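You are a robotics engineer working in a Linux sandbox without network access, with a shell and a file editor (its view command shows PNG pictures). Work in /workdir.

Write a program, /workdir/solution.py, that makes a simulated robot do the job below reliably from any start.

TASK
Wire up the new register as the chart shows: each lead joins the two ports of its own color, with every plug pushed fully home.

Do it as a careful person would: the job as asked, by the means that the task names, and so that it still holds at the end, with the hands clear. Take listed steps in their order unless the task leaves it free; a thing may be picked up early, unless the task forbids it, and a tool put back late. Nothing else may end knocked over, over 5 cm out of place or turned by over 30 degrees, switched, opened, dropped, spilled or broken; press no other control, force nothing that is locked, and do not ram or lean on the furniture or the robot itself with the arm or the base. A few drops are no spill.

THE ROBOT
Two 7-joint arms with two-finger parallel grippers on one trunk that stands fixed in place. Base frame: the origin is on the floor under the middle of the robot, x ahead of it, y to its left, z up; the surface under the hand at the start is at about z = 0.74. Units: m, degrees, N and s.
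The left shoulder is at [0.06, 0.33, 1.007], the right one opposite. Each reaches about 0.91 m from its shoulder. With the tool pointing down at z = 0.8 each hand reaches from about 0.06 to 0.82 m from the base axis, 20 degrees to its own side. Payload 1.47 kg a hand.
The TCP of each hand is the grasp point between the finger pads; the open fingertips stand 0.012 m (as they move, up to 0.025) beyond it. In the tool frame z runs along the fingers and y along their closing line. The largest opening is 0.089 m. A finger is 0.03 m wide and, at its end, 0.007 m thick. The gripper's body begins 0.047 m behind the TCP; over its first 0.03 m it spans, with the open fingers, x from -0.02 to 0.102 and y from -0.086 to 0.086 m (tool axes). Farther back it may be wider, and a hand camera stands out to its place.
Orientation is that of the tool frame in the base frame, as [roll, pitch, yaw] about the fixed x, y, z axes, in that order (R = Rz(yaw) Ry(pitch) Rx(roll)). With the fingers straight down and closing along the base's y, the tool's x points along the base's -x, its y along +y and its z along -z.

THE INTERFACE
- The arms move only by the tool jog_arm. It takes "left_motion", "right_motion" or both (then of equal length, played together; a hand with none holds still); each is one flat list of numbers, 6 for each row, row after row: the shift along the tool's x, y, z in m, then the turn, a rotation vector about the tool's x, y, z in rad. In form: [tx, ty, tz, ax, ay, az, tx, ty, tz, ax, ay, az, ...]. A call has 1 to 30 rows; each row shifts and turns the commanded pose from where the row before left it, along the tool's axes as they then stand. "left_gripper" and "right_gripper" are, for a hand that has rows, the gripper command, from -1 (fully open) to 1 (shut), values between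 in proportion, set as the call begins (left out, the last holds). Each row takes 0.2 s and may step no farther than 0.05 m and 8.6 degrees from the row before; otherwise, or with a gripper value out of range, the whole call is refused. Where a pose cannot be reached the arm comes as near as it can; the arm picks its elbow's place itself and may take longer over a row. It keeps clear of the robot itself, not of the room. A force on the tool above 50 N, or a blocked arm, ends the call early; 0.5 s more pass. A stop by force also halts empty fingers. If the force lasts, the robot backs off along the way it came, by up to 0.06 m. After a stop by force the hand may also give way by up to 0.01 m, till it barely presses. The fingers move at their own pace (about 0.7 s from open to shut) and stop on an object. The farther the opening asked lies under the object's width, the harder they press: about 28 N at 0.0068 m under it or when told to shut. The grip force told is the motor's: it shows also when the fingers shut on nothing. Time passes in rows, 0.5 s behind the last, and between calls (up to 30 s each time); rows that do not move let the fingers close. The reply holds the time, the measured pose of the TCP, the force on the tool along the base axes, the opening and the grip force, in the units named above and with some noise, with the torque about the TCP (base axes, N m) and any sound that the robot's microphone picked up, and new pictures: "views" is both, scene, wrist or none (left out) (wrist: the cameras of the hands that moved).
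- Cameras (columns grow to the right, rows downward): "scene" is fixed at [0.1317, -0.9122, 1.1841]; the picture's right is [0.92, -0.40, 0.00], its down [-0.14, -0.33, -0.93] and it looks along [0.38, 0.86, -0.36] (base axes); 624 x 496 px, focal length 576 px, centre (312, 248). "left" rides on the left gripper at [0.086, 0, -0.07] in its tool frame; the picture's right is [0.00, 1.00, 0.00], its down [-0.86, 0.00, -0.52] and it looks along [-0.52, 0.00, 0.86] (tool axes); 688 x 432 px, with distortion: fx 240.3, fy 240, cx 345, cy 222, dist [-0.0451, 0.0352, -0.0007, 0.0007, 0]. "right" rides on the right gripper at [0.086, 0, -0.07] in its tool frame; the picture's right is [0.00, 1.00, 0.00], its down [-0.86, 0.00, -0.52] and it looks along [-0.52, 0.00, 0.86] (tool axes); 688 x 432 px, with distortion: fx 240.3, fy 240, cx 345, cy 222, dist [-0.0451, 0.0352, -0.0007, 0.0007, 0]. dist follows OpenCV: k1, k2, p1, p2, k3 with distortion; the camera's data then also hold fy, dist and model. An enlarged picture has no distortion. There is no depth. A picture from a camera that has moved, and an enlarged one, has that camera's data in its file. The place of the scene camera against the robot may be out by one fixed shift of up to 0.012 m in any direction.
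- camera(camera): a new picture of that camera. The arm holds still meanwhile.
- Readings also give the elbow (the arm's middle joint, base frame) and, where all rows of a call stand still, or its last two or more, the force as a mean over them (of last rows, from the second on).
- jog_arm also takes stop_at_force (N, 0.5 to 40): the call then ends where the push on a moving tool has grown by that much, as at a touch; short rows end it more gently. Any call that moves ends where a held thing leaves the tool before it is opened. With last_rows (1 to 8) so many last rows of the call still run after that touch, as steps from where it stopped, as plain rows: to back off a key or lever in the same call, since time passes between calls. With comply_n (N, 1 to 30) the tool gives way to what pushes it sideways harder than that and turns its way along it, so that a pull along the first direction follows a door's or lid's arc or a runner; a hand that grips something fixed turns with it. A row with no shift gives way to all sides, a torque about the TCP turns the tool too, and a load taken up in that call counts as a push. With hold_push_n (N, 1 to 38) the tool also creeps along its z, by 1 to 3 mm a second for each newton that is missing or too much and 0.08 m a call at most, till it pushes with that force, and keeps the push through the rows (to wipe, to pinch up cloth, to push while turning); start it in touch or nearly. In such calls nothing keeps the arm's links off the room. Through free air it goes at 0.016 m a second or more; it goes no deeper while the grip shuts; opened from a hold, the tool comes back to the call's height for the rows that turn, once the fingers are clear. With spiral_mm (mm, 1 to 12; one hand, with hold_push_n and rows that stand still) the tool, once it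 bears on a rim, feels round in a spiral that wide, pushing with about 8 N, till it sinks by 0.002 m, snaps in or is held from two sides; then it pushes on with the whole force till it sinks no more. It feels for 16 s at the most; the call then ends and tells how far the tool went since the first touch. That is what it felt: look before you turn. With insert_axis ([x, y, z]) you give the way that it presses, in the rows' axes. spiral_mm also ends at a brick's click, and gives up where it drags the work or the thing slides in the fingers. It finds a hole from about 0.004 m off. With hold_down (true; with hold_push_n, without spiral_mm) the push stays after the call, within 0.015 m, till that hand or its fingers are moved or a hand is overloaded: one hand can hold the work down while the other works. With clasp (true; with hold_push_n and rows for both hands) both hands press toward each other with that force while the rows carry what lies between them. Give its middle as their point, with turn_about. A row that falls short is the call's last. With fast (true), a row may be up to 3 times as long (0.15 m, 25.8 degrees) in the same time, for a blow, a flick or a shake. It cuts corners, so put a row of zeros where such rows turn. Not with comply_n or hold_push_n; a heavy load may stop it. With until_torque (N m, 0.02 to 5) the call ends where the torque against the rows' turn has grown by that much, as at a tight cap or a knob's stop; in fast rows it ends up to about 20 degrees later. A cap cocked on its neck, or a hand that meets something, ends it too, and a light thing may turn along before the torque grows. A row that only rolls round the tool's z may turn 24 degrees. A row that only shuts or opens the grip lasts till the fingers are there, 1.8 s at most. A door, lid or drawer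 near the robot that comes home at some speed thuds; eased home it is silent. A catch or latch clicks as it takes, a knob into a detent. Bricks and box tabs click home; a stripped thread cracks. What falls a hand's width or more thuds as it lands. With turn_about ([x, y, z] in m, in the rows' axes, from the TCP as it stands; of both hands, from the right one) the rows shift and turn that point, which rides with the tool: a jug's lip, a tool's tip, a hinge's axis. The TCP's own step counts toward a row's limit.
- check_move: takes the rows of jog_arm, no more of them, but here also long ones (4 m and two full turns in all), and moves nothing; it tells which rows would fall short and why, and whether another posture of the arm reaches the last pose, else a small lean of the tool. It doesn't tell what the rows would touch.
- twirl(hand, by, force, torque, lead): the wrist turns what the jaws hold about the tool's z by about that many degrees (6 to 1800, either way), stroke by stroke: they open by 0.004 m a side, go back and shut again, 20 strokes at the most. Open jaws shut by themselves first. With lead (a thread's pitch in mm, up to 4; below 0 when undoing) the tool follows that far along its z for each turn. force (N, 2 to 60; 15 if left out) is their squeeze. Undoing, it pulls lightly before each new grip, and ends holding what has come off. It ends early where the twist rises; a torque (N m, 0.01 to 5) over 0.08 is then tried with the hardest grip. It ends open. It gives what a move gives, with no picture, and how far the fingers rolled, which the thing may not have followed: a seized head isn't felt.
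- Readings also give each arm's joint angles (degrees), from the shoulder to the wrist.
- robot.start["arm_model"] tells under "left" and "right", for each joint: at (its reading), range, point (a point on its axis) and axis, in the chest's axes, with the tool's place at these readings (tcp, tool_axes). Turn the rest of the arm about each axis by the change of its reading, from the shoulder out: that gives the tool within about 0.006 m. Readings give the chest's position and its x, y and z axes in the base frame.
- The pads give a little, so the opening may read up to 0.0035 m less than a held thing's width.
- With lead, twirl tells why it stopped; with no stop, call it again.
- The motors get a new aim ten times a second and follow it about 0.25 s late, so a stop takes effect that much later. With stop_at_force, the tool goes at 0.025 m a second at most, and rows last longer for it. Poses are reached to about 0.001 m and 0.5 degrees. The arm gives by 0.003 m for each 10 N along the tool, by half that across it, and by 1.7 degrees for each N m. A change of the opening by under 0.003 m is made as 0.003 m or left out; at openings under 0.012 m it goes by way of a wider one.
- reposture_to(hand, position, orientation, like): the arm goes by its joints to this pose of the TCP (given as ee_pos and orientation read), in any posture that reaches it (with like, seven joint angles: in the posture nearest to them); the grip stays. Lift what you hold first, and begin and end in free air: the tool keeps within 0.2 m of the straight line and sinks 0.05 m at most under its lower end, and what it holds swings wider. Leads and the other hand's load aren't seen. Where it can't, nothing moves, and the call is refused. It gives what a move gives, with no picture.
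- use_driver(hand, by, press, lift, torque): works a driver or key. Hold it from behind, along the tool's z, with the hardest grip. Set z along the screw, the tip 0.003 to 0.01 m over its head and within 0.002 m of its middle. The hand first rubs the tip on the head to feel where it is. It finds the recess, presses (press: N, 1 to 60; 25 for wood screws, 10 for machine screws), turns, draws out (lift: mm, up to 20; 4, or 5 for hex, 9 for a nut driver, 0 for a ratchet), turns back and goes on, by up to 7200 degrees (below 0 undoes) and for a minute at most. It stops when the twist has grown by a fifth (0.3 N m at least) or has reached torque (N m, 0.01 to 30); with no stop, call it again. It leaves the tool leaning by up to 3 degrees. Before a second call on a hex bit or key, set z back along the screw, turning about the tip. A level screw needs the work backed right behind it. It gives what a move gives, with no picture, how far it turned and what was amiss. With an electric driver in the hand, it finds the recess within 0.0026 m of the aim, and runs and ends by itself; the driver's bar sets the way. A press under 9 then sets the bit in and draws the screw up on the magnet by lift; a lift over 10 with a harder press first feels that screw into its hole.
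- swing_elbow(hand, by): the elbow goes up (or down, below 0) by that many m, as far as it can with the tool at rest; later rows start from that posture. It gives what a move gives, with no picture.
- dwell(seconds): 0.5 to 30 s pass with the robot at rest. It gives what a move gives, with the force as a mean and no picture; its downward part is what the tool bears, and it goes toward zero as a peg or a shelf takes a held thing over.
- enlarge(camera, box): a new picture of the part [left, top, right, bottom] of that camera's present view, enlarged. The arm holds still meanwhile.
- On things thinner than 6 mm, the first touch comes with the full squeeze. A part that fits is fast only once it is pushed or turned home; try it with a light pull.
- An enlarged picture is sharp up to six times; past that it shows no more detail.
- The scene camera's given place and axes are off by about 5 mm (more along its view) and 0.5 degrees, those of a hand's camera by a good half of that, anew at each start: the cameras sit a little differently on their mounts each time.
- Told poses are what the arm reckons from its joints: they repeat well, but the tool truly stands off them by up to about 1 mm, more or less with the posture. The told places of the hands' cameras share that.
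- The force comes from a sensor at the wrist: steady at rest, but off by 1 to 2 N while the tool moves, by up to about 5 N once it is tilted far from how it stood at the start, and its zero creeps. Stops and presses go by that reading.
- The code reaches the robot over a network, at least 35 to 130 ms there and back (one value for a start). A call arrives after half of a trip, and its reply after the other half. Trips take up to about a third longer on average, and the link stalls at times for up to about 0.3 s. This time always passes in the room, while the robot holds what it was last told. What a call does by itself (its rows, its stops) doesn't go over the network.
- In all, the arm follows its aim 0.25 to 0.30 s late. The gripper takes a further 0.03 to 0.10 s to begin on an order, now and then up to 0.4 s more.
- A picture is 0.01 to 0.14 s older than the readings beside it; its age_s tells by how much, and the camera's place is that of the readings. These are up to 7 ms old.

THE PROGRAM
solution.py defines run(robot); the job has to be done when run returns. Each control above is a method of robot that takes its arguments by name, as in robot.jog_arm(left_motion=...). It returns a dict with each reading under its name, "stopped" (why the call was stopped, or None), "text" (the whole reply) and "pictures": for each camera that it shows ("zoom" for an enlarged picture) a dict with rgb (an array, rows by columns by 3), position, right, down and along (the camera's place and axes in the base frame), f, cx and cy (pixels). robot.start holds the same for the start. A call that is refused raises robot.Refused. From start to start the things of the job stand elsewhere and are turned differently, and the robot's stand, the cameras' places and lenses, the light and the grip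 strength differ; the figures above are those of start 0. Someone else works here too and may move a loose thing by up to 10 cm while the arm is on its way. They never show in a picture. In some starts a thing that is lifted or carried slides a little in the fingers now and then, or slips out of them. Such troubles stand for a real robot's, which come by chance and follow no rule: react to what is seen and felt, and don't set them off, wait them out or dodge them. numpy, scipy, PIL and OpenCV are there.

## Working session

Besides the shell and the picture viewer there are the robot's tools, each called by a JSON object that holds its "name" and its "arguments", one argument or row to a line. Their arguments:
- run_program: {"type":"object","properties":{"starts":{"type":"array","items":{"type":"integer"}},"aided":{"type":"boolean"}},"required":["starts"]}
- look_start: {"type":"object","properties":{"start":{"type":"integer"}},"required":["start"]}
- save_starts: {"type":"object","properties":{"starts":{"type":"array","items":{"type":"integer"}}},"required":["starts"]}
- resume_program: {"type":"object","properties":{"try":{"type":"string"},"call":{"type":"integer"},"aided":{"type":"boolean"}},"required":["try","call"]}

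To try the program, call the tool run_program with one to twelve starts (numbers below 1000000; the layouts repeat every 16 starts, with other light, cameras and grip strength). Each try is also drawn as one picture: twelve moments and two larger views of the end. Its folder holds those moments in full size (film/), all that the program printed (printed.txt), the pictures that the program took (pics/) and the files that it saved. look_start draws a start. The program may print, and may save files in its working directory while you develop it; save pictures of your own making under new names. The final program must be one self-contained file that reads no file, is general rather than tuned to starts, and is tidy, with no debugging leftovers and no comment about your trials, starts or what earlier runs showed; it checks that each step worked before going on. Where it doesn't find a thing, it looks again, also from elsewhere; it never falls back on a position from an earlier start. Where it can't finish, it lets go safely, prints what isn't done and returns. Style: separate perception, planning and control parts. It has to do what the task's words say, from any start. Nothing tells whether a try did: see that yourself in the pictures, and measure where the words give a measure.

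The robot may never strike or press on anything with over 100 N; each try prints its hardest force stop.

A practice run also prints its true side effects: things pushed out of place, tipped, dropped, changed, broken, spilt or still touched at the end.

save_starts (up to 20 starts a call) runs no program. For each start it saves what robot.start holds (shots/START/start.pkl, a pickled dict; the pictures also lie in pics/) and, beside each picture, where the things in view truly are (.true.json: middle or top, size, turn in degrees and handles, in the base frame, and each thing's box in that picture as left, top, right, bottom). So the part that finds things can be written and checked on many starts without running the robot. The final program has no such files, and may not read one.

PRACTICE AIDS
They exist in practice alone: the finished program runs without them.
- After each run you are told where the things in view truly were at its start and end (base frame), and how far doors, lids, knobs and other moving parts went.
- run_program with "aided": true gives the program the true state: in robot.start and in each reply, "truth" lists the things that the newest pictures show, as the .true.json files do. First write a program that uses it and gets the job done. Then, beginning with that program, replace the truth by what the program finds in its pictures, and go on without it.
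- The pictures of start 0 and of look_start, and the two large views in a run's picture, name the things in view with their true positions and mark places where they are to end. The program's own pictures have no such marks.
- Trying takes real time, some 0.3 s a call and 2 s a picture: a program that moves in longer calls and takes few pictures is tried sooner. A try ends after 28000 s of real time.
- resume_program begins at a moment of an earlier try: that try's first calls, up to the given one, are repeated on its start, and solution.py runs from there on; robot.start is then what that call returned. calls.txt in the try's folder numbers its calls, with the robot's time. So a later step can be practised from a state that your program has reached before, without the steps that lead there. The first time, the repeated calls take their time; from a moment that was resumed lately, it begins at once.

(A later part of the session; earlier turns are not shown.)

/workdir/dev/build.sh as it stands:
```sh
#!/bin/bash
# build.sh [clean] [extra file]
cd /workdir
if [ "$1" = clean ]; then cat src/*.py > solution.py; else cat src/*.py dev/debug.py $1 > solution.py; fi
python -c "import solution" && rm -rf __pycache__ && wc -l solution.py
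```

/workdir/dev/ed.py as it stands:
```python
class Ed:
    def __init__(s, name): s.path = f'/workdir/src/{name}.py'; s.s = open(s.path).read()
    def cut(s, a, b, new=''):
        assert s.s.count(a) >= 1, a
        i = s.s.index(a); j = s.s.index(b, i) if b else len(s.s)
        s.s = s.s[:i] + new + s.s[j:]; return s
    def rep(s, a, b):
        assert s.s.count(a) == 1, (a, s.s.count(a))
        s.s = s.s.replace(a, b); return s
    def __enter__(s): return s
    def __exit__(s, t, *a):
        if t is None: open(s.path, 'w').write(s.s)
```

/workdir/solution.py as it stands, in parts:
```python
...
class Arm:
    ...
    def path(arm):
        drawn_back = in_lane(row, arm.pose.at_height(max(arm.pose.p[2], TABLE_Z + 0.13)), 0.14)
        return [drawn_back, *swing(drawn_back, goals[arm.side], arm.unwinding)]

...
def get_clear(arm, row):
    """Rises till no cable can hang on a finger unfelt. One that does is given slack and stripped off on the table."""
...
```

{"name": "resume_program", "arguments": {
  "try": "073_start1011",
  "call": 278,
  "aided": true
}}

```text
start 1011: the program ran to its end; ended at 571 s after 11 calls; force stops 0; side effects: none; picture: runs/084_start1011/film.png
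truly, at the start (base frame, m): white lead middle [0.584, 0.041, 0.743]; white plug middle [0.507, -0.111, 0.746], turned 164.0 degrees; white plug middle [0.553, -0.065, 0.747], turned 150.0 degrees; blue lead middle [0.634, -0.375, 0.743]; blue plug middle [0.579, -0.218, 0.745], turned 20.0 degrees; blue plug middle [0.634, -0.256, 0.745], turned 20.0 degrees; red lead middle [0.41, 0.041, 0.742]; red plug middle [0.437, -0.125, 0.745], turned -165.0 degrees; red plug middle [0.461, -0.063, 0.745], turned -165.0 degrees; green lead middle [0.515, -0.47, 0.743]; green plug middle [0.51, -0.302, 0.745], turned -4.0 degrees; green plug middle [0.545, -0.358, 0.745], turned -4.0 degrees; orange lead middle [0.562, 0.092, 0.745]; orange plug middle [0.62, -0.065, 0.747], turned -150.0 degrees; orange plug middle [0.632, -0.006, 0.747], turned -157.0 degrees; yellow lead middle [0.451, -0.43, 0.743]
truly, at the end (base frame, m): white lead middle [0.566, 0.085, 0.756]; white plug middle [0.494, -0.109, 0.746], turned -164.0 degrees; white plug middle [0.683, 0.225, 0.776], turned -90.0 degrees; blue lead middle [0.567, -0.027, 0.762]; blue plug middle [0.683, 0.134, 0.776], turned -89.0 degrees; blue plug middle [0.683, -0.134, 0.776], turned -91.0 degrees; red lead middle [0.549, 0.072, 0.749]; red plug middle [0.456, -0.093, 0.745], turned 157.0 degrees; red plug middle [0.683, 0.018, 0.776], turned -90.0 degrees; green lead middle [0.543, -0.46, 0.749]; green plug middle [0.51, -0.299, 0.745], turned -13.0 degrees; green plug middle [0.683, -0.405, 0.776], turned -90.0 degrees; orange lead middle [0.507, -0.385, 0.749]; orange plug middle [0.685, -0.515, 0.776], turned -90.0 degrees; orange plug middle [0.508, -0.163, 0.747], turned -23.0 degrees; yellow lead middle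 [0.493, -0.521, 0.749]
clock 571.2 calls 11
```

```bash
cd /workdir; sed 's/q\[[^]]*\]//g' runs/084*/log.txt | cut -c1-190; python - <<'E'
import glob,cv2,numpy as np
f=sorted(glob.glob('/workdir/runs/084*/pics/*.png'))[-4:]
im=[cv2.imread(x) for x in f]; cv2.imwrite('/tmp/a.png',np.vstack([np.hstack(im[:2]),np.hstack(im[2:])]))
E
```

```text
   #1 t544.8 dwe0 L [319.6, 500.0, 1005.2] [179.7, 0.0, -0.1] F[0.2, 0.5, 0.1] w88.3  R [549.3, -146.3, 805.1] [179.9, 5.3, -126.2] F[-0.5, 1.1, 0.0] w21.1  {'seconds': 0.5}  
   #2 camera {'camera': 'right'} [(432, 688, 3)]
   #3 t547.2 jog6 R [549.8, -145.3, 835.2] [-179.8, 5.4, -125.8] F[1.5, 1.8, -0.7] w21.6  {'stop_at_force': 4.0}  stopped in row 2 (right hand): the force on the tool changed by as much as w
   #4 t550.9 jog2 R [586.0, -133.7, 768.3] [-179.9, 5.1, -126.4] F[-1.4, 0.6, 1.4] w21.6  {'stop_at_force': 12.0}  
   #5 t552.1 jog2 R [585.7, -134.1, 767.8] [179.6, 5.1, -126.5] F[-0.3, 0.4, 0.5] w50.4  {'right_gripper': -0.124}  
   #6 t563.0 jog7 R [585.1, -133.3, 1021.1] [179.6, 5.1, -126.5] F[-0.5, 0.8, 0.1] w50.4  {'stop_at_force': 4.0}  
   #7 camera {'camera': 'right'} [(432, 688, 3)]
   #8 t568.0 jog22 L [496.8, 73.4, 1009.5] [180.0, -15.9, -0.1] F[0.4, 0.1, 0.0] w88.3  R [499.2, -466.9, 1009.6] [179.7, -16.3, 0.4] F[-0.1, 1.2, 0.0] w88.8  {'left_gripper': -1.0, 'right_g
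   #9 t571.2 rep0 R [498.2, -466.5, 1009.0] [-180.0, -16.1, 0.1] F[-0.5, 1.0, 0.1] w88.8  {'hand': 'right', 'position': [0.4987712060876383, -0.4667145836825767, 1.0090068686840559], 'orient
   #10 camera {'camera': 'left'} [(432, 688, 3)]
   #11 camera {'camera': 'right'} [(432, 688, 3)]
look_over_table:  (0.7s)
```

View /tmp/a.png

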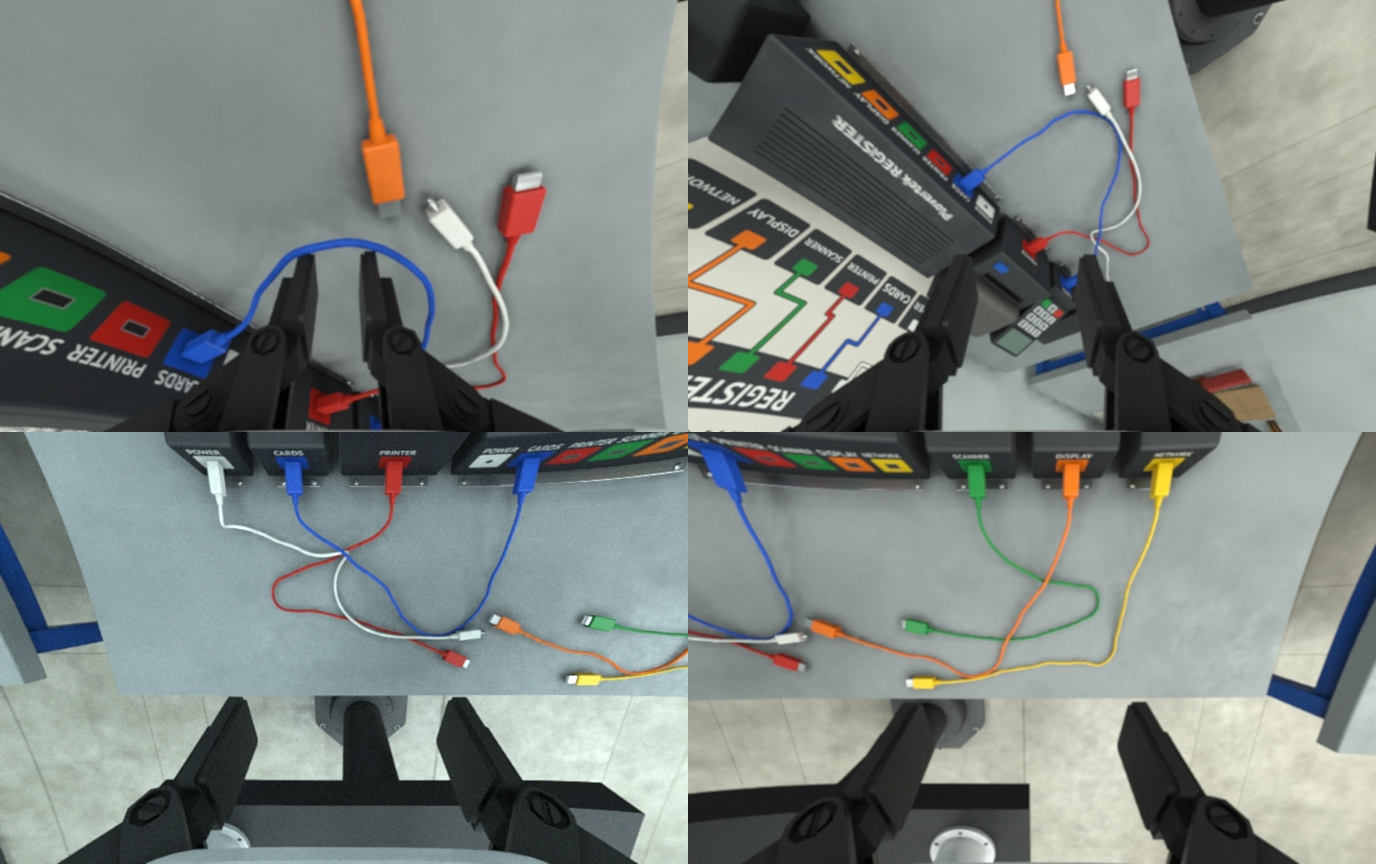

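```bash
cd /workdir && python - <<'E'
import sys; sys.path.insert(0,'dev')
from ed import Ed
with Ed('50_control') as e:
    e.rep('''    if not job.ends_in_port:
        get_clear(arm, row)
''', '''    if job.grip.entry or not job.ends_in_port:
        get_clear(arm, row)
''')
E
dev/build.sh clean && cp solution.py old/final_v21.py && rm -rf old/src_v21 && cp -r src old/src_v21 && md5sum solution.py && diff old/final_v20.py solution.py; ls runs shots | grep -cE "10(3[2-9]|4[0-7])$"
```

```text
2362 solution.py
bc8c5d3d4c65fa9c00e87de86a1aba3a  solution.py
2244a2245
>         get_clear(arm, row)
2262c2263
<     if job.grip.is_on_cable:
---
>     if job.grip.entry or not job.ends_in_port:
0
```

{"name": "run_program", "arguments": {
  "starts": [1032,1033,1034,1035,1036,1037,1038,1039,1040,1041,1042,1043]
}}

```text
start 1032: the program ran to its end; ended at 1373 s after 714 calls; force stops 0; side effects: none; picture: runs/085_start1032/film.png
truly, at the start (base frame, m): white lead middle [0.457, 0.093, 0.743]; white plug middle [0.389, -0.061, 0.746], turned 162.0 degrees; white plug middle [0.442, -0.022, 0.746], turned 162.0 degrees; blue lead middle [0.504, -0.37, 0.743]; blue plug middle [0.486, -0.203, 0.745], turned 0.0 degrees; blue plug middle [0.525, -0.257, 0.745], turned 0.0 degrees; red lead middle [0.345, 0.127, 0.743]; red plug middle [0.343, -0.042, 0.745], turned -175.0 degrees; red plug middle [0.377, 0.015, 0.745], turned -175.0 degrees; green lead middle [0.478, -0.247, 0.743]; green plug middle [0.488, -0.081, 0.745], turned -4.0 degrees; green plug middle [0.524, -0.138, 0.745], turned -4.0 degrees; orange lead middle [0.54, 0.17, 0.743]; orange plug middle [0.502, 0.003, 0.747], turned 173.0 degrees; orange plug middle [0.547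, 0.052, 0.747], turned 173.0 degrees; yellow lead middle [0.326, -0.334, 0.743]
truly, at the end (base frame, m): white lead middle [0.493, 0.174, 0.764]; white plug middle [0.584, 0.01, 0.776], turned -90.0 degrees; white plug middle [0.584, 0.325, 0.776], turned -90.0 degrees; blue lead middle [0.48, 0.054, 0.759]; blue plug middle [0.583, 0.235, 0.776], turned -90.0 degrees; blue plug middle [0.583, -0.034, 0.776], turned -90.0 degrees; red lead middle [0.457, 0.034, 0.757]; red plug middle [0.583, -0.078, 0.776], turned -90.0 degrees; red plug middle [0.583, 0.118, 0.776], turned -90.0 degrees; green lead middle [0.451, -0.229, 0.753]; green plug middle [0.583, -0.122, 0.776], turned -90.0 degrees; green plug middle [0.583, -0.305, 0.775], turned -90.0 degrees; orange lead middle [0.457, -0.282, 0.755]; orange plug middle [0.585, -0.415, 0.776], turned -90.0 degrees; orange plug middle [0.585, -0.166, 0.775], turned -90.0 degrees; yellow lead middle [0.47, -0.372, 0.757]
orange lead: it was held back on the way; looking again.
All leads are plugged in and pressed home.

start 1033: the program ran to its end; ended at 1188 s after 631 calls; force stops 0; side effects: none; picture: runs/085_start1033/film.png
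truly, at the start (base frame, m): white lead middle [0.448, 0.19, 0.744]; white plug middle [0.433, 0.023, 0.746], turned -175.0 degrees; white plug middle [0.472, 0.077, 0.747], turned 178.0 degrees; blue lead middle [0.478, -0.266, 0.743]; blue plug middle [0.486, -0.097, 0.745], turned -23.0 degrees; blue plug middle [0.501, -0.162, 0.745], turned -23.0 degrees; red lead middle [0.358, 0.135, 0.743]; red plug middle [0.341, -0.033, 0.745], turned 180.0 degrees; red plug middle [0.38, 0.021, 0.745], turned 180.0 degrees; green lead middle [0.433, -0.304, 0.743]; green plug middle [0.414, -0.136, 0.745], turned 1.0 degrees; green plug middle [0.454, -0.19, 0.745], turned 1.0 degrees; orange lead middle [0.488, 0.155, 0.743]; orange plug middle [0.531, -0.008, 0.747], turned -161.0 degrees; orange plug middle [0.548, 0.051, 0.747], turned -159.0 degrees; yellow lead middle [0.323, -0.327, 0.743]
truly, at the end (base frame, m): white lead middle [0.474, 0.171, 0.754]; white plug middle [0.584, 0.01, 0.776], turned -90.0 degrees; white plug middle [0.584, 0.325, 0.776], turned -90.0 degrees; blue lead middle [0.466, 0.079, 0.756]; blue plug middle [0.583, 0.235, 0.776], turned -90.0 degrees; blue plug middle [0.583, -0.034, 0.776], turned -90.0 degrees; red lead middle [0.454, 0.04, 0.754]; red plug middle [0.583, -0.078, 0.776], turned -90.0 degrees; red plug middle [0.583, 0.118, 0.776], turned -90.0 degrees; green lead middle [0.462, -0.2, 0.755]; green plug middle [0.583, -0.305, 0.776], turned -90.0 degrees; green plug middle [0.583, -0.122, 0.776], turned -90.0 degrees; orange lead middle [0.469, -0.257, 0.753]; orange plug middle [0.585, -0.415, 0.776], turned -90.0 degrees; orange plug middle [0.585, -0.166, 0.776], turned -90.0 degrees; yellow lead middle [0.47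, -0.373, 0.757]
blue lead: a finger came down on something; looking again.
All leads are plugged in and pressed home.

start 1034: the program ran to its end; ended at 1101 s after 598 calls; force stops 0; side effects: none; picture: runs/085_start1034/film.png
truly, at the start (base frame, m): white lead middle [0.411, 0.015, 0.745]; white plug middle [0.473, -0.134, 0.746], turned -161.0 degrees; white plug middle [0.478, -0.085, 0.746], turned -152.0 degrees; blue lead middle [0.568, -0.502, 0.743]; blue plug middle [0.557, -0.334, 0.745], turned -2.0 degrees; blue plug middle [0.594, -0.389, 0.745], turned -2.0 degrees; red lead middle [0.379, -0.012, 0.744]; red plug middle [0.368, -0.181, 0.745], turned -178.0 degrees; red plug middle [0.404, -0.125, 0.745], turned -176.0 degrees; green lead middle [0.475, -0.419, 0.743]; green plug middle [0.465, -0.251, 0.745], turned 2.0 degrees; green plug middle [0.498, -0.305, 0.745], turned -7.0 degrees; orange lead middle [0.574, 0.108, 0.743]; orange plug middle [0.576, -0.063, 0.747], turned -173.0 degrees; orange plug middle [0.608, -0.005, 0.747], turned -173.0 degrees; yellow lead middle [0.375, -0.435, 0.743]
truly, at the end (base frame, m): white lead middle [0.567, 0.074, 0.762]; white plug middle [0.634, -0.09, 0.776], turned -90.0 degrees; white plug middle [0.634, 0.225, 0.776], turned -90.0 degrees; blue lead middle [0.517, -0.026, 0.767]; blue plug middle [0.633, 0.135, 0.776], turned -90.0 degrees; blue plug middle [0.633, -0.134, 0.775], turned -90.0 degrees; red lead middle [0.514, -0.061, 0.759]; red plug middle [0.633, -0.178, 0.776], turned -90.0 degrees; red plug middle [0.633, 0.018, 0.776], turned -90.0 degrees; green lead middle [0.501, -0.324, 0.753]; green plug middle [0.633, -0.222, 0.776],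 turned -90.0 degrees; green plug middle [0.633, -0.405, 0.776], turned -90.0 degrees; orange lead middle [0.508, -0.38, 0.755]; orange plug middle [0.635, -0.515, 0.776], turned -90.0 degrees; orange plug middle [0.635, -0.266, 0.776], turned -90.0 degrees; yellow lead middle [0.52, -0.473, 0.758]
orange lead: it was held back on the way; looking again.
All leads are plugged in and pressed home.

start 1035: the program ran to its end; ended at 1282 s after 696 calls; force stops 0; side effects: none; picture: runs/085_start1035/film.png
truly, at the start (base frame, m): white lead middle [0.375, 0.254, 0.743]; white plug middle [0.372, 0.085, 0.746], turned -175.0 degrees; white plug middle [0.406, 0.142, 0.746], turned -175.0 degrees; blue lead middle [0.479, -0.367, 0.743]; blue plug middle [0.458, -0.201, 0.745], turned 1.0 degrees; blue plug middle [0.498, -0.251, 0.745], turned 1.0 degrees; red lead middle [0.312, 0.075, 0.743]; red plug middle [0.283, -0.091, 0.745], turned 176.0 degrees; red plug middle [0.326, -0.04, 0.745], turned 176.0 degrees; green lead middle [0.455, -0.233, 0.743]; green plug middle [0.436, -0.065, 0.745], turned 1.0 degrees; green plug middle [0.476, -0.119, 0.745], turned 1.0 degrees; orange lead middle [0.468, 0.203, 0.743]; orange plug middle [0.456, 0.033, 0.747], turned -178.0 degrees; orange plug middle [0.493, 0.088, 0.747], turned -178.0 degrees; yellow lead middle [0.313, -0.335, 0.743]
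truly, at the end (base frame, m): white lead middle [0.421, 0.225, 0.757]; white plug middle [0.534, 0.06, 0.776], turned -90.0 degrees; white plug middle [0.534, 0.375, 0.776], turned -90.0 degrees; blue lead middle [0.434, 0.101, 0.76]; blue plug middle [0.533, 0.285, 0.776], turned -90.0 degrees; blue plug middle [0.533, 0.016, 0.775], turned -90.0 degrees; red lead middle [0.403, 0.092, 0.758]; red plug middle [0.533, -0.028, 0.776], turned -90.0 degrees; red plug middle [0.533, 0.168, 0.775], turned -90.0 degrees; green lead middle [0.408, -0.181, 0.758]; green plug middle [0.533, -0.072, 0.776], turned -90.0 degrees; green plug middle [0.533, -0.255, 0.776], turned -90.0 degrees; orange lead middle [0.408, -0.223, 0.757]; orange plug middle [0.535, -0.365, 0.776], turned -90.0 degrees; orange plug middle [0.535, -0.116, 0.776], turned -90.0 degrees; yellow lead middle [0.421, -0.322, 0.754]
orange lead: it was held back on the way; looking again.
All leads are plugged in and pressed home.

start 1036: the program ran to its end; ended at 1256 s after 649 calls; force stops 0; side effects: none; picture: runs/085_start1036/film.png
truly, at the start (base frame, m): white lead middle [0.35, 0.121, 0.743]; white plug middle [0.34, -0.048, 0.746], turned -177.0 degrees; white plug middle [0.376, 0.008, 0.746], turned -177.0 degrees; blue lead middle [0.412, -0.325, 0.744]; blue plug middle [0.454, -0.159, 0.745], turned -24.0 degrees; blue plug middle [0.47, -0.231, 0.745], turned -8.0 degrees; red lead middle [0.291, 0.16, 0.743]; red plug middle [0.275, -0.008, 0.745], turned -179.0 degrees; red plug middle [0.314, 0.046, 0.745], turned -179.0 degrees; green lead middle [0.386, -0.34, 0.744]; green plug middle [0.367, -0.172, 0.745], turned -2.0 degrees; green plug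 middle [0.404, -0.227, 0.746], turned -2.0 degrees; orange lead middle [0.494, 0.134, 0.743]; orange plug middle [0.446, -0.027, 0.747], turned 163.0 degrees; orange plug middle [0.499, 0.014, 0.747], turned 163.0 degrees; yellow lead middle [0.254, -0.307, 0.742]
truly, at the end (base frame, m): white lead middle [0.421, 0.175, 0.757]; white plug middle [0.534, 0.01, 0.776], turned -90.0 degrees; white plug middle [0.534, 0.325, 0.776], turned -90.0 degrees; blue lead middle [0.431, 0.055, 0.76]; blue plug middle [0.534, 0.235, 0.776], turned -90.0 degrees; blue plug middle [0.533, -0.034, 0.775], turned -90.0 degrees; red lead middle [0.417, 0.045, 0.758]; red plug middle [0.533, -0.078, 0.776], turned -90.0 degrees; red plug middle [0.533, 0.118, 0.775], turned -90.0 degrees; green lead middle [0.428, -0.198, 0.759]; green plug middle [0.533, -0.122, 0.775], turned -90.0 degrees; green plug middle [0.533, -0.305, 0.776], turned -90.0 degrees; orange lead middle [0.408, -0.286, 0.753]; orange plug middle [0.535, -0.415, 0.776], turned -90.0 degrees; orange plug middle [0.535, -0.166, 0.776], turned -90.0 degrees; yellow lead middle [0.42, -0.372, 0.757]
green lead: it was held back on the way; looking again.
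green lead: the plug lies on its side; looking again.
All leads are plugged in and pressed home.

start 1037: the program ran to its end; ended at 1395 s after 777 calls; force stops 0; side effects: none; picture: runs/085_start1037/film.png
truly, at the start (base frame, m): white lead middle [0.395, 0.21, 0.743]; white plug middle [0.351, 0.047, 0.746], turned 171.0 degrees; white plug middle [0.398, 0.094, 0.746], turned 171.0 degrees; blue lead middle [0.41, -0.247, 0.744]; blue plug middle [0.477, -0.094, 0.746], turned -31.0 degrees; blue plug middle [0.489, -0.159, 0.746], turned -30.0 degrees; red lead middle [0.327, 0.306, 0.743]; red plug middle [0.31, 0.138, 0.745], turned 180.0 degrees; red plug middle [0.349, 0.192, 0.745], turned 180.0 degrees; green lead middle [0.426, -0.174, 0.743]; green plug middle [0.351, -0.024, 0.745], turned 21.0 degrees; green plug middle [0.407, -0.059, 0.745], turned 22.0 degrees; orange lead middle [0.437, 0.188, 0.743]; orange plug middle [0.429, 0.02, 0.747], turned -156.0 degrees; orange plug middle [0.443, 0.085, 0.747], turned -156.0 degrees; yellow lead middle [0.262, -0.241, 0.743]
truly, at the end (base frame, m): white lead middle [0.424, 0.281, 0.756]; white plug middle [0.534, 0.11, 0.776], turned -90.0 degrees; white plug middle [0.534, 0.425, 0.776], turned -89.0 degrees; blue lead middle [0.44, 0.146, 0.756]; blue plug middle [0.533, 0.335, 0.776], turned -90.0 degrees; blue plug middle [0.533, 0.066, 0.775], turned -90.0 degrees; red lead middle [0.403, 0.135, 0.753]; red plug middle [0.533, 0.022, 0.776], turned -90.0 degrees; red plug middle [0.533, 0.218, 0.776], turned -90.0 degrees; green lead middle [0.441, -0.054, 0.754]; green plug middle [0.533, -0.022, 0.776], turned -91.0 degrees; green plug middle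 [0.533, -0.205, 0.775], turned -90.0 degrees; orange lead middle [0.414, -0.167, 0.754]; orange plug middle [0.535, -0.315, 0.776], turned -90.0 degrees; orange plug middle [0.535, -0.066, 0.776], turned -90.0 degrees; yellow lead middle [0.42, -0.272, 0.756]
blue lead: it was held back on the way; looking again.
blue lead: it was held back on the way; looking again.
blue lead: the fingers did not get a clean hold; looking again.
blue lead: the plug did not go in; looking again.
green lead: the fingers did not get a clean hold; looking again.
All leads are plugged in and pressed home.

start 1038: the program ran to its end; ended at 1095 s after 631 calls; force stops 0; side effects: none; picture: runs/085_start1038/film.png
truly, at the start (base frame, m): white lead middle [0.388, 0.17, 0.743]; white plug middle [0.423, 0.005, 0.746], turned -162.0 degrees; white plug middle [0.443, 0.069, 0.746], turned -162.0 degrees; blue lead middle [0.46, -0.339, 0.743]; blue plug middle [0.511, -0.178, 0.745], turned -24.0 degrees; blue plug middle [0.525, -0.243, 0.745], turned -24.0 degrees; red lead middle [0.303, 0.182, 0.742]; red plug middle [0.346, 0.018, 0.745], turned -159.0 degrees; red plug middle [0.363, 0.083, 0.745], turned -159.0 degrees; green lead middle [0.354, -0.29, 0.743]; green plug middle [0.407, -0.132, 0.745], turned -21.0 degrees; green plug middle [0.423, -0.193, 0.745], turned -24.0 degrees; orange lead middle [0.51, 0.091, 0.743]; orange plug middle [0.479, -0.077, 0.747], turned 175.0 degrees; orange plug middle [0.522, -0.026, 0.747], turned 175.0 degrees; yellow lead middle [0.342, -0.374, 0.744]
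truly, at the end (base frame, m): white lead middle [0.471, 0.173, 0.757]; white plug middle [0.584, 0.01, 0.776], turned -90.0 degrees; white plug middle [0.584, 0.325, 0.776], turned -90.0 degrees; blue lead middle [0.461, 0.093, 0.756]; blue plug middle [0.583, 0.235, 0.776], turned -90.0 degrees; blue plug middle [0.583, -0.034, 0.775], turned -90.0 degrees; red lead middle [0.453, 0.039, 0.752]; red plug middle [0.583, -0.078, 0.775], turned -90.0 degrees; red plug middle [0.583, 0.118, 0.775], turned -90.0 degrees; green lead middle [0.453, -0.236, 0.755]; green plug middle [0.583, -0.122, 0.775], turned -90.0 degrees; green plug middle [0.583, -0.305, 0.776], turned -90.0 degrees; orange lead middle [0.458, -0.28, 0.755]; orange plug middle [0.585, -0.415, 0.776], turned -90.0 degrees; orange plug middle [0.585, -0.166, 0.776], turned -90.0 degrees; yellow lead middle [0.47, -0.372, 0.758]
blue lead: it was held back on the way; looking again.
All leads are plugged in and pressed home.

start 1039: the program ran to its end; ended at 1061 s after 584 calls; force stops 0; side effects: none; picture: runs/085_start1039/film.png
truly, at the start (base frame, m): white lead middle [0.419, 0.14, 0.743]; white plug middle [0.442, -0.027, 0.746], turned -166.0 degrees; white plug middle [0.467, 0.035, 0.746], turned -166.0 degrees; blue lead middle [0.519, -0.421, 0.743]; blue plug middle [0.504, -0.253, 0.745], turned -1.0 degrees; blue plug middle [0.542, -0.308, 0.745], turned -1.0 degrees; red lead middle [0.346, 0.055, 0.743]; red plug middle [0.332, -0.114, 0.745], turned -179.0 degrees; red plug middle [0.37, -0.059, 0.745], turned -179.0 degrees; green lead middle [0.415, -0.338, 0.743]; green plug middle [0.398, -0.169, 0.745], turned -12.0 degrees; green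 plug middle [0.425, -0.23, 0.745], turned -12.0 degrees; orange lead middle [0.534, 0.018, 0.743]; orange plug middle [0.525, -0.152, 0.747], turned -177.0 degrees; orange plug middle [0.562, -0.096, 0.747], turned -177.0 degrees; yellow lead middle [0.371, -0.399, 0.743]
truly, at the end (base frame, m): white lead middle [0.473, 0.124, 0.755]; white plug middle [0.584, -0.04, 0.776], turned -90.0 degrees; white plug middle [0.584, 0.275, 0.776], turned -90.0 degrees; blue lead middle [0.462, 0.041, 0.757]; blue plug middle [0.583, 0.185, 0.776], turned -90.0 degrees; blue plug middle [0.583, -0.084, 0.776], turned -90.0 degrees; red lead middle [0.455, -0.015, 0.752]; red plug middle [0.583, -0.128, 0.775], turned -90.0 degrees; red plug middle [0.583, 0.068, 0.776], turned -90.0 degrees; green lead middle [0.458, -0.297, 0.756]; green plug middle [0.583, -0.172, 0.776], turned -90.0 degrees; green plug middle [0.583, -0.355, 0.775], turned -90.0 degrees; orange lead middle [0.459, -0.33, 0.755]; orange plug middle [0.585, -0.465, 0.776], turned -90.0 degrees; orange plug middle [0.585, -0.216, 0.776], turned -90.0 degrees; yellow lead middle [0.47, -0.422, 0.758]
All leads are plugged in and pressed home.

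start 1040: the program ran to its end; ended at 1096 s after 613 calls; force stops 0; side effects: none; picture: runs/085_start1040/film.png
truly, at the start (base frame, m): white lead middle [0.402, 0.199, 0.743]; white plug middle [0.426, 0.032, 0.746], turned -166.0 degrees; white plug middle [0.451, 0.094, 0.746], turned -166.0 degrees; blue lead middle [0.531, -0.299, 0.743]; blue plug middle [0.492, -0.135, 0.745], turned 8.0 degrees; blue plug middle [0.537, -0.184, 0.745], turned 8.0 degrees; red lead middle [0.327, 0.037, 0.743]; red plug middle [0.344, -0.131, 0.745], turned -168.0 degrees; red plug middle [0.371, -0.07, 0.745], turned -168.0 degrees; green lead middle [0.405, -0.393, 0.743]; green plug middle [0.425, -0.226, 0.745], turned -13.0 degrees; green plug middle [0.45, -0.287, 0.745], turned -13.0 degrees; orange lead middle [0.493, 0.157, 0.743]; orange plug middle [0.526, -0.01, 0.747], turned -163.0 degrees; orange plug middle [0.548, 0.053, 0.747], turned -163.0 degrees; yellow lead middle [0.351, -0.403, 0.744]
truly, at the end (base frame, m): white lead middle [0.472, 0.174, 0.754]; white plug middle [0.584, 0.01, 0.776], turned -90.0 degrees; white plug middle [0.584, 0.325, 0.776], turned -90.0 degrees; blue lead middle [0.464, 0.085, 0.764]; blue plug middle [0.583, 0.235, 0.776], turned -90.0 degrees; blue plug middle [0.583, -0.034, 0.776], turned -90.0 degrees; red lead middle [0.454, 0.041, 0.754]; red plug middle [0.583, -0.078, 0.776], turned -90.0 degrees; red plug middle [0.583, 0.118, 0.776], turned -90.0 degrees; green lead middle [0.459, -0.229, 0.755]; green plug middle [0.583, -0.305, 0.776], turned -90.0 degrees; green plug middle [0.583, -0.122, 0.776], turned -90.0 degrees; orange lead middle [0.464, -0.263, 0.755];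 orange plug middle [0.585, -0.415, 0.776], turned -90.0 degrees; orange plug middle [0.585, -0.166, 0.776], turned -90.0 degrees; yellow lead middle [0.478, -0.365, 0.755]
All leads are plugged in and pressed home.

start 1041: the program ran to its end; ended at 1207 s after 652 calls; force stops 0; side effects: none; picture: runs/085_start1041/film.png
truly, at the start (base frame, m): white lead middle [0.457, 0.227, 0.743]; white plug middle [0.429, 0.061, 0.746], turned 177.0 degrees; white plug middle [0.471, 0.112, 0.746], turned 177.0 degrees; blue lead middle [0.455, -0.395, 0.743]; blue plug middle [0.541, -0.253, 0.745], turned -37.0 degrees; blue plug middle [0.542, -0.316, 0.745], turned -38.0 degrees; red lead middle [0.363, 0.145, 0.743]; red plug middle [0.334, -0.021, 0.745], turned 176.0 degrees; red plug middle [0.377, 0.03, 0.745], turned 176.0 degrees; green lead middle [0.538, -0.255, 0.745]; green plug middle [0.478, -0.102, 0.745], turned 21.0 degrees; green plug middle [0.534, -0.138, 0.745], turned 21.0 degrees; orange lead middle [0.52, 0.154, 0.743]; orange plug middle [0.509, -0.016, 0.747], turned -178.0 degrees; orange plug middle [0.546, 0.039, 0.747], turned -178.0 degrees; yellow lead middle [0.373, -0.365, 0.744]
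truly, at the end (base frame, m): white lead middle [0.471, 0.175, 0.755]; white plug middle [0.584, 0.01, 0.776], turned -90.0 degrees; white plug middle [0.584, 0.325, 0.775], turned -90.0 degrees; blue lead middle [0.461, 0.094, 0.755]; blue plug middle [0.583, 0.235, 0.776], turned -90.0 degrees; blue plug middle [0.583, -0.034, 0.776], turned -90.0 degrees; red lead middle [0.456, 0.045, 0.758]; red plug middle [0.583, -0.078, 0.776], turned -90.0 degrees; red plug middle [0.583, 0.118, 0.776], turned -90.0 degrees; green lead middle [0.478, -0.237, 0.755]; green plug middle [0.583, -0.305, 0.776], turned -90.0 degrees; green plug middle [0.583, -0.122, 0.776], turned -90.0 degrees; orange lead middle [0.466, -0.292, 0.755]; orange plug middle [0.585, -0.415, 0.776], turned -90.0 degrees; orange plug middle [0.585, -0.166, 0.776], turned -90.0 degrees; yellow lead middle [0.47, -0.36, 0.754]
blue lead: there is no room for the fingers; looking again.
blue lead: a finger came down on something; looking again.
All leads are plugged in and pressed home.

start 1042: the program ran to its end; ended at 1038 s after 581 calls; force stops 0; side effects: none; picture: runs/085_start1042/film.png
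truly, at the start (base frame, m): white lead middle [0.498, 0.234, 0.743]; white plug middle [0.467, 0.062, 0.746], turned 175.0 degrees; white plug middle [0.509, 0.128, 0.746], turned 172.0 degrees; blue lead middle [0.547, -0.282, 0.743]; blue plug middle [0.545, -0.114, 0.745], turned -5.0 degrees; blue plug middle [0.579, -0.171, 0.745], turned -5.0 degrees; red lead middle [0.367, 0.131, 0.743]; red plug middle [0.387, -0.036, 0.745], turned -167.0 degrees; red plug middle [0.413, 0.025, 0.745], turned -167.0 degrees; green lead middle [0.455, -0.309, 0.743]; green plug middle [0.465, -0.14, 0.745], turned -9.0 degrees; green plug middle [0.495, -0.2, 0.745], turned -9.0 degrees; orange lead middle [0.549, 0.201, 0.744]; orange plug middle [0.537, 0.032, 0.747], turned -179.0 degrees; orange plug middle [0.575, 0.084, 0.747], turned -178.0 degrees; yellow lead middle [0.37, -0.316, 0.743]
truly, at the end (base frame, m): white lead middle [0.533, 0.215, 0.754]; white plug middle [0.634, 0.06, 0.775], turned -90.0 degrees; white plug middle [0.634, 0.375, 0.776], turned -90.0 degrees; blue lead middle [0.517, 0.155, 0.758]; blue plug middle [0.633, 0.285, 0.776], turned -90.0 degrees; blue plug middle [0.633, 0.016, 0.776], turned -90.0 degrees; red lead middle [0.505, 0.093, 0.753]; red plug middle [0.633, -0.028, 0.776], turned -90.0 degrees; red plug middle [0.633, 0.168, 0.776], turned -90.0 degrees; green lead middle [0.503, -0.183, 0.753]; green plug middle [0.633, -0.072, 0.776], turned -90.0 degrees; green plug middle [0.633, -0.255, 0.776], turned -90.0 degrees; orange lead middle [0.512, -0.258, 0.757]; orange plug middle [0.635, -0.365, 0.776], turned -90.0 degrees; orange plug middle [0.635, -0.116, 0.776], turned -90.0 degrees; yellow lead middle [0.519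, -0.311, 0.757]
All leads are plugged in and pressed home.

start 1043: the program ran to its end; ended at 1352 s after 895 calls; force stops 0; side effects: none; picture: runs/085_start1043/film.png
truly, at the start (base frame, m): white lead middle [0.584, 0.041, 0.743]; white plug middle [0.507, -0.111, 0.746], turned 164.0 degrees; white plug middle [0.553, -0.065, 0.747], turned 150.0 degrees; blue lead middle [0.634, -0.375, 0.743]; blue plug middle [0.579, -0.218, 0.745], turned 20.0 degrees; blue plug middle [0.634, -0.256, 0.745], turned 20.0 degrees; red lead middle [0.41, 0.041, 0.742]; red plug middle [0.437, -0.125, 0.745], turned -165.0 degrees; red plug middle [0.461, -0.063, 0.745], turned -165.0 degrees; green lead middle [0.515, -0.47, 0.743]; green plug middle [0.51, -0.302, 0.745], turned -4.0 degrees; green plug middle [0.545, -0.358, 0.745], turned -4.0 degrees; orange lead middle [0.562, 0.092, 0.745]; orange plug middle [0.62, -0.065, 0.747], turned -150.0 degrees; orange plug middle [0.632, -0.006, 0.747], turned -157.0 degrees; yellow lead middle [0.451, -0.43, 0.743]
truly, at the end (base frame, m): white lead middle [0.617, 0.062, 0.756]; white plug middle [0.684, -0.09, 0.776], turned 90.0 degrees; white plug middle [0.684, 0.225, 0.776], turned -90.0 degrees; blue lead middle [0.569, -0.024, 0.757]; blue plug middle [0.683, 0.135, 0.776], turned -90.0 degrees; blue plug middle [0.683, -0.134, 0.775], turned -90.0 degrees; red lead middle [0.557, -0.049, 0.756]; red plug middle [0.683, -0.178, 0.776], turned -90.0 degrees; red plug middle [0.683, 0.018, 0.776], turned -90.0 degrees; green lead middle [0.553, -0.335, 0.755]; green plug middle [0.683, -0.222, 0.776], turned -90.0 degrees; green plug middle [0.683, -0.405, 0.776], turned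 -90.0 degrees; orange lead middle [0.557, -0.385, 0.754]; orange plug middle [0.685, -0.515, 0.776], turned -90.0 degrees; orange plug middle [0.685, -0.266, 0.776], turned -90.0 degrees; yellow lead middle [0.57, -0.473, 0.758]
red lead: the plug did not go in; looking again.
orange lead: it was held back on the way; looking again.
All leads are plugged in and pressed home.
```

```bash
cd /workdir && python dev/yel.py 085
```

```text
1032 769_right yellow minus orange line, mm: [-0.7  0.3]
1033 683_right yellow minus orange line, mm: [-0.4  0.1]
1034 649_right yellow minus orange line, mm: [-0.3  0.2]
1035 748_right yellow minus orange line, mm: [-0.2 -0.1]
1036 702_right yellow minus orange line, mm: [-0.5 -0.1]
1037 835_right yellow minus orange line, mm: [-0.1 -0. ]
1038 680_right yellow minus orange line, mm: [-0.4  0.1]
1039 637_right yellow minus orange line, mm: [-0.8  0.2]
1040 661_right yellow minus orange line, mm: [-0.4  0.3]
1041 705_right yellow minus orange line, mm: [-0.5  0.3]
1042 631_right yellow minus orange line, mm: [-0.4  0. ]
1043 954_right yellow minus orange line, mm: [-0.2  0.2]
```

View /tmp/a.png

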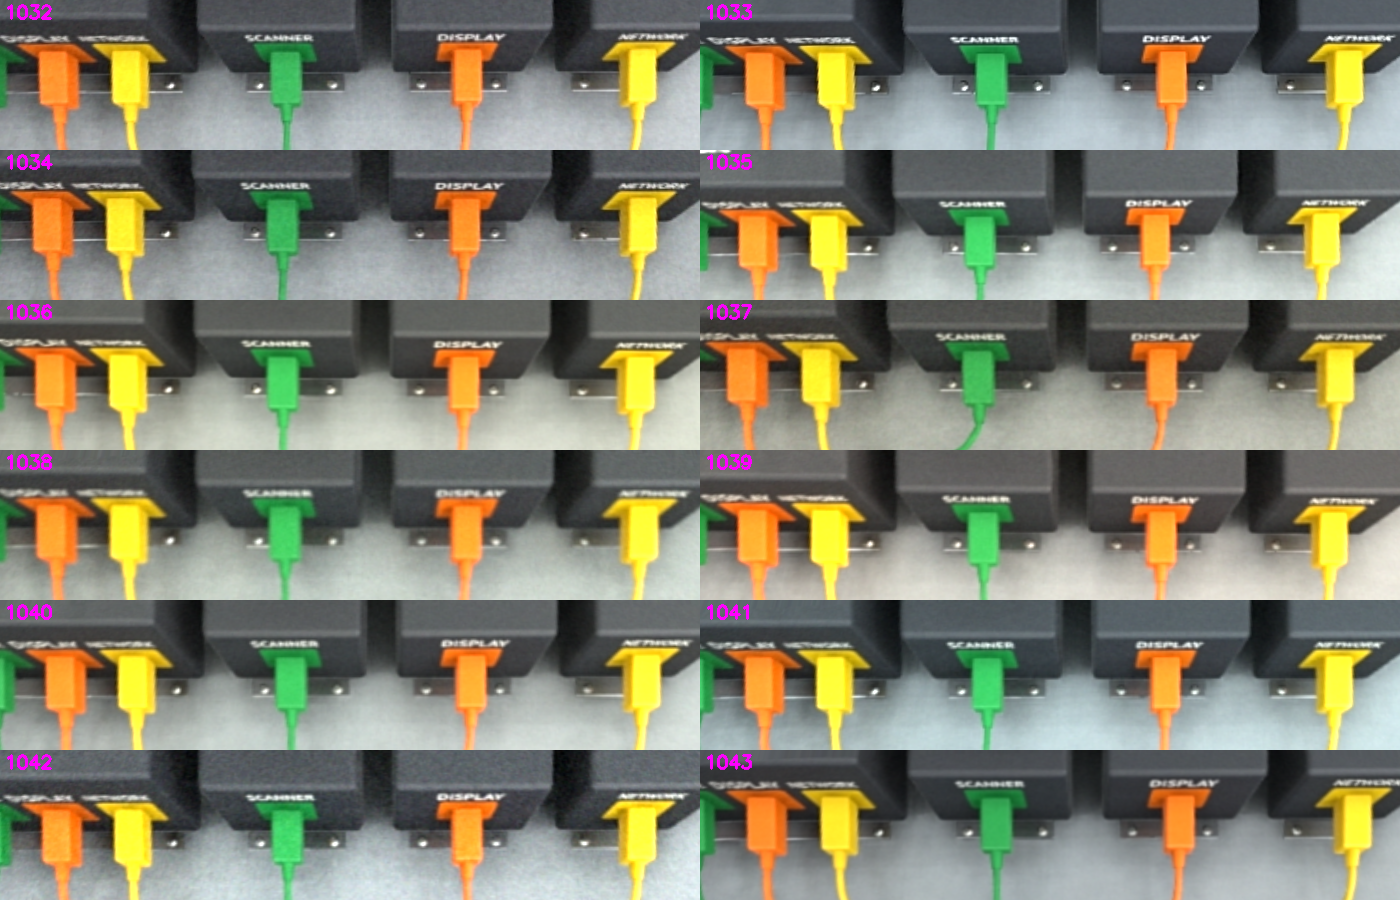

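{"name": "run_program", "arguments": {
  "starts": [1044,1045,1046,1047]
}}

```text
start 1044: the program ran to its end; ended at 1302 s after 709 calls; force stops 0; side effects: none; picture: runs/086_start1044/film.png
truly, at the start (base frame, m): white lead middle [0.348, 0.159, 0.753]; white plug middle [0.43, 0.02, 0.746], turned -85.0 degrees; white plug middle [0.429, 0.075, 0.746], turned 102.0 degrees; blue lead middle [0.458, -0.337, 0.743]; blue plug middle [0.496, -0.173, 0.745], turned -18.0 degrees; blue plug middle [0.515, -0.236, 0.745], turned -20.0 degrees; red lead middle [0.269, 0.195, 0.724]; red plug middle [0.346, 0.033, 0.745], turned -155.0 degrees; red plug middle [0.334, 0.138, 0.746], turned -162.0 degrees; green lead middle [0.401, -0.342, 0.743]; green plug middle [0.372, -0.176, 0.745], turned 4.0 degrees; green plug middle [0.415, -0.227, 0.745], turned 3.0 degrees; orange lead middle [0.48, 0.094, 0.743]; orange plug middle [0.501, -0.076, 0.747], turned -167.0 degrees; orange plug middle [0.527, -0.014, 0.747], turned -167.0 degrees; yellow lead middle [0.282, -0.411, 0.736]
truly, at the end (base frame, m): white lead middle [0.472, 0.175, 0.758]; white plug middle [0.584, 0.01, 0.776], turned -90.0 degrees; white plug middle [0.584, 0.325, 0.776], turned 6.0 degrees; blue lead middle [0.526, 0.053, 0.767]; blue plug middle [0.584, 0.235, 0.776], turned -90.0 degrees; blue plug middle [0.583, -0.034, 0.776], turned 90.0 degrees; red lead middle [0.453, 0.036, 0.76]; red plug middle [0.583, -0.078, 0.776], turned -90.0 degrees; red plug middle [0.583, 0.118, 0.775], turned -90.0 degrees; green lead middle [0.546, -0.152, 0.768]; green plug middle [0.583, -0.122, 0.776], turned -90.0 degrees; green plug middle [0.583, -0.305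, 0.776], turned -91.0 degrees; orange lead middle [0.467, -0.257, 0.759]; orange plug middle [0.585, -0.415, 0.776], turned -90.0 degrees; orange plug middle [0.585, -0.166, 0.776], turned -90.0 degrees; yellow lead middle [0.472, -0.371, 0.756]
green lead: the plug lies on its side; looking again.
green lead: it was held back on the way; looking again.
All leads are plugged in and pressed home.

start 1045: the program ran to its end; ended at 1029 s after 559 calls; force stops 0; side effects: none; picture: runs/086_start1045/film.png
truly, at the start (base frame, m): white lead middle [0.455, 0.025, 0.743]; white plug middle [0.441, -0.137, 0.746], turned 171.0 degrees; white plug middle [0.488, -0.09, 0.746], turned 171.0 degrees; blue lead middle [0.519, -0.348, 0.743]; blue plug middle [0.5, -0.18, 0.745], turned 1.0 degrees; blue plug middle [0.54, -0.234, 0.745], turned 1.0 degrees; red lead middle [0.334, 0.128, 0.743]; red plug middle [0.352, -0.04, 0.745], turned -168.0 degrees; red plug middle [0.379, 0.021, 0.745], turned -168.0 degrees; green lead middle [0.425, -0.34, 0.743]; green plug middle [0.39, -0.175, 0.745], turned 6.0 degrees; green plug middle [0.434, -0.224, 0.745], turned 6.0 degrees; orange lead middle [0.553, 0.16, 0.743]; orange plug middle [0.501, 0.005, 0.747], turned 155.0 degrees; orange plug middle [0.559, 0.037, 0.747], turned 155.0 degrees; yellow lead middle [0.373, -0.362, 0.743]
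truly, at the end (base frame, m): white lead middle [0.472, 0.162, 0.756]; white plug middle [0.584, 0.01, 0.776], turned -90.0 degrees; white plug middle [0.584, 0.325, 0.776], turned -90.0 degrees; blue lead middle [0.468, 0.103, 0.758]; blue plug middle [0.583, 0.235, 0.776], turned -90.0 degrees; blue plug middle [0.583, -0.034, 0.776], turned -90.0 degrees; red lead middle [0.455, 0.04, 0.753]; red plug middle [0.583, -0.078, 0.776], turned -90.0 degrees; red plug middle [0.583, 0.118, 0.776], turned -90.0 degrees; green lead middle [0.454, -0.237, 0.754]; green plug middle [0.583, -0.122, 0.776], turned -90.0 degrees; green plug middle [0.583, -0.305, 0.776], turned -90.0 degrees; orange lead middle [0.457, -0.29, 0.755]; orange plug middle [0.585, -0.415, 0.776], turned -90.0 degrees; orange plug middle [0.585, -0.166, 0.776], turned -90.0 degrees; yellow lead middle [0.47, -0.373, 0.758]
All leads are plugged in and pressed home.

start 1046: the program ran to its end; ended at 1069 s after 590 calls; force stops 0; side effects: none; picture: runs/086_start1046/film.png
truly, at the start (base frame, m): white lead middle [0.48, 0.267, 0.743]; white plug middle [0.531, 0.106, 0.746], turned -156.0 degrees; white plug middle [0.546, 0.171, 0.746], turned -156.0 degrees; blue lead middle [0.628, -0.274, 0.743]; blue plug middle [0.593, -0.112, 0.745], turned 12.0 degrees; blue plug middle [0.643, -0.156, 0.745], turned 12.0 degrees; red lead middle [0.407, 0.231, 0.742]; red plug middle [0.456, 0.069, 0.745], turned -157.0 degrees; red plug middle [0.471, 0.134, 0.745], turned -157.0 degrees; green lead middle [0.459, -0.334, 0.743]; green plug middle [0.518, -0.176, 0.745], turned -26.0 degrees; green plug middle [0.529, -0.242, 0.745], turned -26.0 degrees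; orange lead middle [0.611, 0.144, 0.743]; orange plug middle [0.561, -0.019, 0.747], turned 169.0 degrees; orange plug middle [0.61, 0.026, 0.747], turned 169.0 degrees; yellow lead middle [0.406, -0.257, 0.742]
truly, at the end (base frame, m): white lead middle [0.572, 0.224, 0.755]; white plug middle [0.684, 0.06, 0.776], turned -90.0 degrees; white plug middle [0.684, 0.375, 0.776], turned -90.0 degrees; blue lead middle [0.56, 0.143, 0.759]; blue plug middle [0.684, 0.285, 0.776], turned -90.0 degrees; blue plug middle [0.683, 0.016, 0.776], turned -90.0 degrees; red lead middle [0.554, 0.09, 0.754]; red plug middle [0.683, -0.028, 0.776], turned -90.0 degrees; red plug middle [0.683, 0.168, 0.776], turned -90.0 degrees; green lead middle [0.554, -0.186, 0.753]; green plug middle [0.683, -0.072, 0.776], turned -90.0 degrees; green plug middle [0.683, -0.255, 0.776], turned -90.0 degrees; orange lead middle [0.564, -0.247, 0.757]; orange plug middle [0.685, -0.365, 0.776], turned -90.0 degrees; orange plug middle [0.685, -0.116, 0.776], turned -90.0 degrees; yellow lead middle [0.569, -0.313, 0.756]
white lead: it was held back on the way; looking again.
All leads are plugged in and pressed home.

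start 1047: the program ran to its end; ended at 1071 s after 600 calls; force stops 0; side effects: none; picture: runs/086_start1047/film.png
truly, at the start (base frame, m): white lead middle [0.355, 0.015, 0.743]; white plug middle [0.375, -0.151, 0.746], turned -170.0 degrees; white plug middle [0.401, -0.094, 0.746], turned -166.0 degrees; blue lead middle [0.549, -0.261, 0.743]; blue plug middle [0.463, -0.123, 0.745], turned 36.0 degrees; blue plug middle [0.527, -0.144, 0.745], turned 36.0 degrees; red lead middle [0.285, 0.119, 0.736]; red plug middle [0.336, -0.04, 0.745], turned -158.0 degrees; red plug middle [0.352, 0.024, 0.746], turned -155.0 degrees; green lead middle [0.47, -0.387, 0.743]; green plug middle [0.39, -0.239, 0.745], turned 23.0 degrees; green plug middle [0.447, -0.274, 0.745], turned 23.0 degrees; orange lead middle [0.542, 0.1, 0.743]; orange plug middle [0.513, -0.068, 0.747], turned 176.0 degrees; orange plug middle [0.556, -0.017, 0.747], turned 176.0 degrees; yellow lead middle [0.365, -0.457, 0.743]
truly, at the end (base frame, m): white lead middle [0.482, 0.093, 0.769]; white plug middle [0.584, 0.275, 0.776], turned -89.0 degrees; white plug middle [0.584, -0.04, 0.775], turned 90.0 degrees; blue lead middle [0.481, 0.041, 0.762]; blue plug middle [0.583, 0.185, 0.776], turned -90.0 degrees; blue plug middle [0.583, -0.084, 0.776], turned -90.0 degrees; red lead middle [0.467, 0.0, 0.772]; red plug middle [0.583, 0.068, 0.776], turned -90.0 degrees; red plug middle [0.583, -0.128, 0.776], turned -90.0 degrees; green lead middle [0.453, -0.286, 0.755]; green plug middle [0.583, -0.172, 0.776], turned -90.0 degrees; green plug middle [0.583, -0.355, 0.776], turned -90.0 degrees; orange lead middle [0.458, -0.331, 0.755]; orange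 plug middle [0.585, -0.465, 0.776], turned -90.0 degrees; orange plug middle [0.585, -0.216, 0.776], turned -90.0 degrees; yellow lead middle [0.47, -0.423, 0.757]
All leads are plugged in and pressed home.
```

```bash
cd /workdir && python dev/yel.py 086; md5sum solution.py runs/085_start1032/solution.py runs/086_start1047/solution.py; grep -nE "truth|pickle|open\(|DEBUG" solution.py; awk 'length>120' solution.py | wc -l; cat runs/08[56]*/printed.txt | sed 's/^[a-z]* lead: //' | sort | uniq -c; grep -l "looking again" runs/08[56]*/printed.txt | wc -l
```

```text
1044 762_right yellow minus orange line, mm: [-0.4  0.3]
1045 609_right yellow minus orange line, mm: [-0.6  0.2]
1046 642_right yellow minus orange line, mm: [-1.  0.]
1047 649_right yellow minus orange line, mm: [-0.4  0.2]
bc8c5d3d4c65fa9c00e87de86a1aba3a  solution.py
bc8c5d3d4c65fa9c00e87de86a1aba3a  runs/085_start1032/solution.py
bc8c5d3d4c65fa9c00e87de86a1aba3a  runs/086_start1047/solution.py
0
     16 All leads are plugged in and pressed home.
      2 a finger came down on something; looking again.
     10 it was held back on the way; looking again.
      2 the fingers did not get a clean hold; looking again.
      2 the plug did not go in; looking again.
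      2 the plug lies on its side; looking again.
      1 there is no room for the fingers; looking again.
11
```

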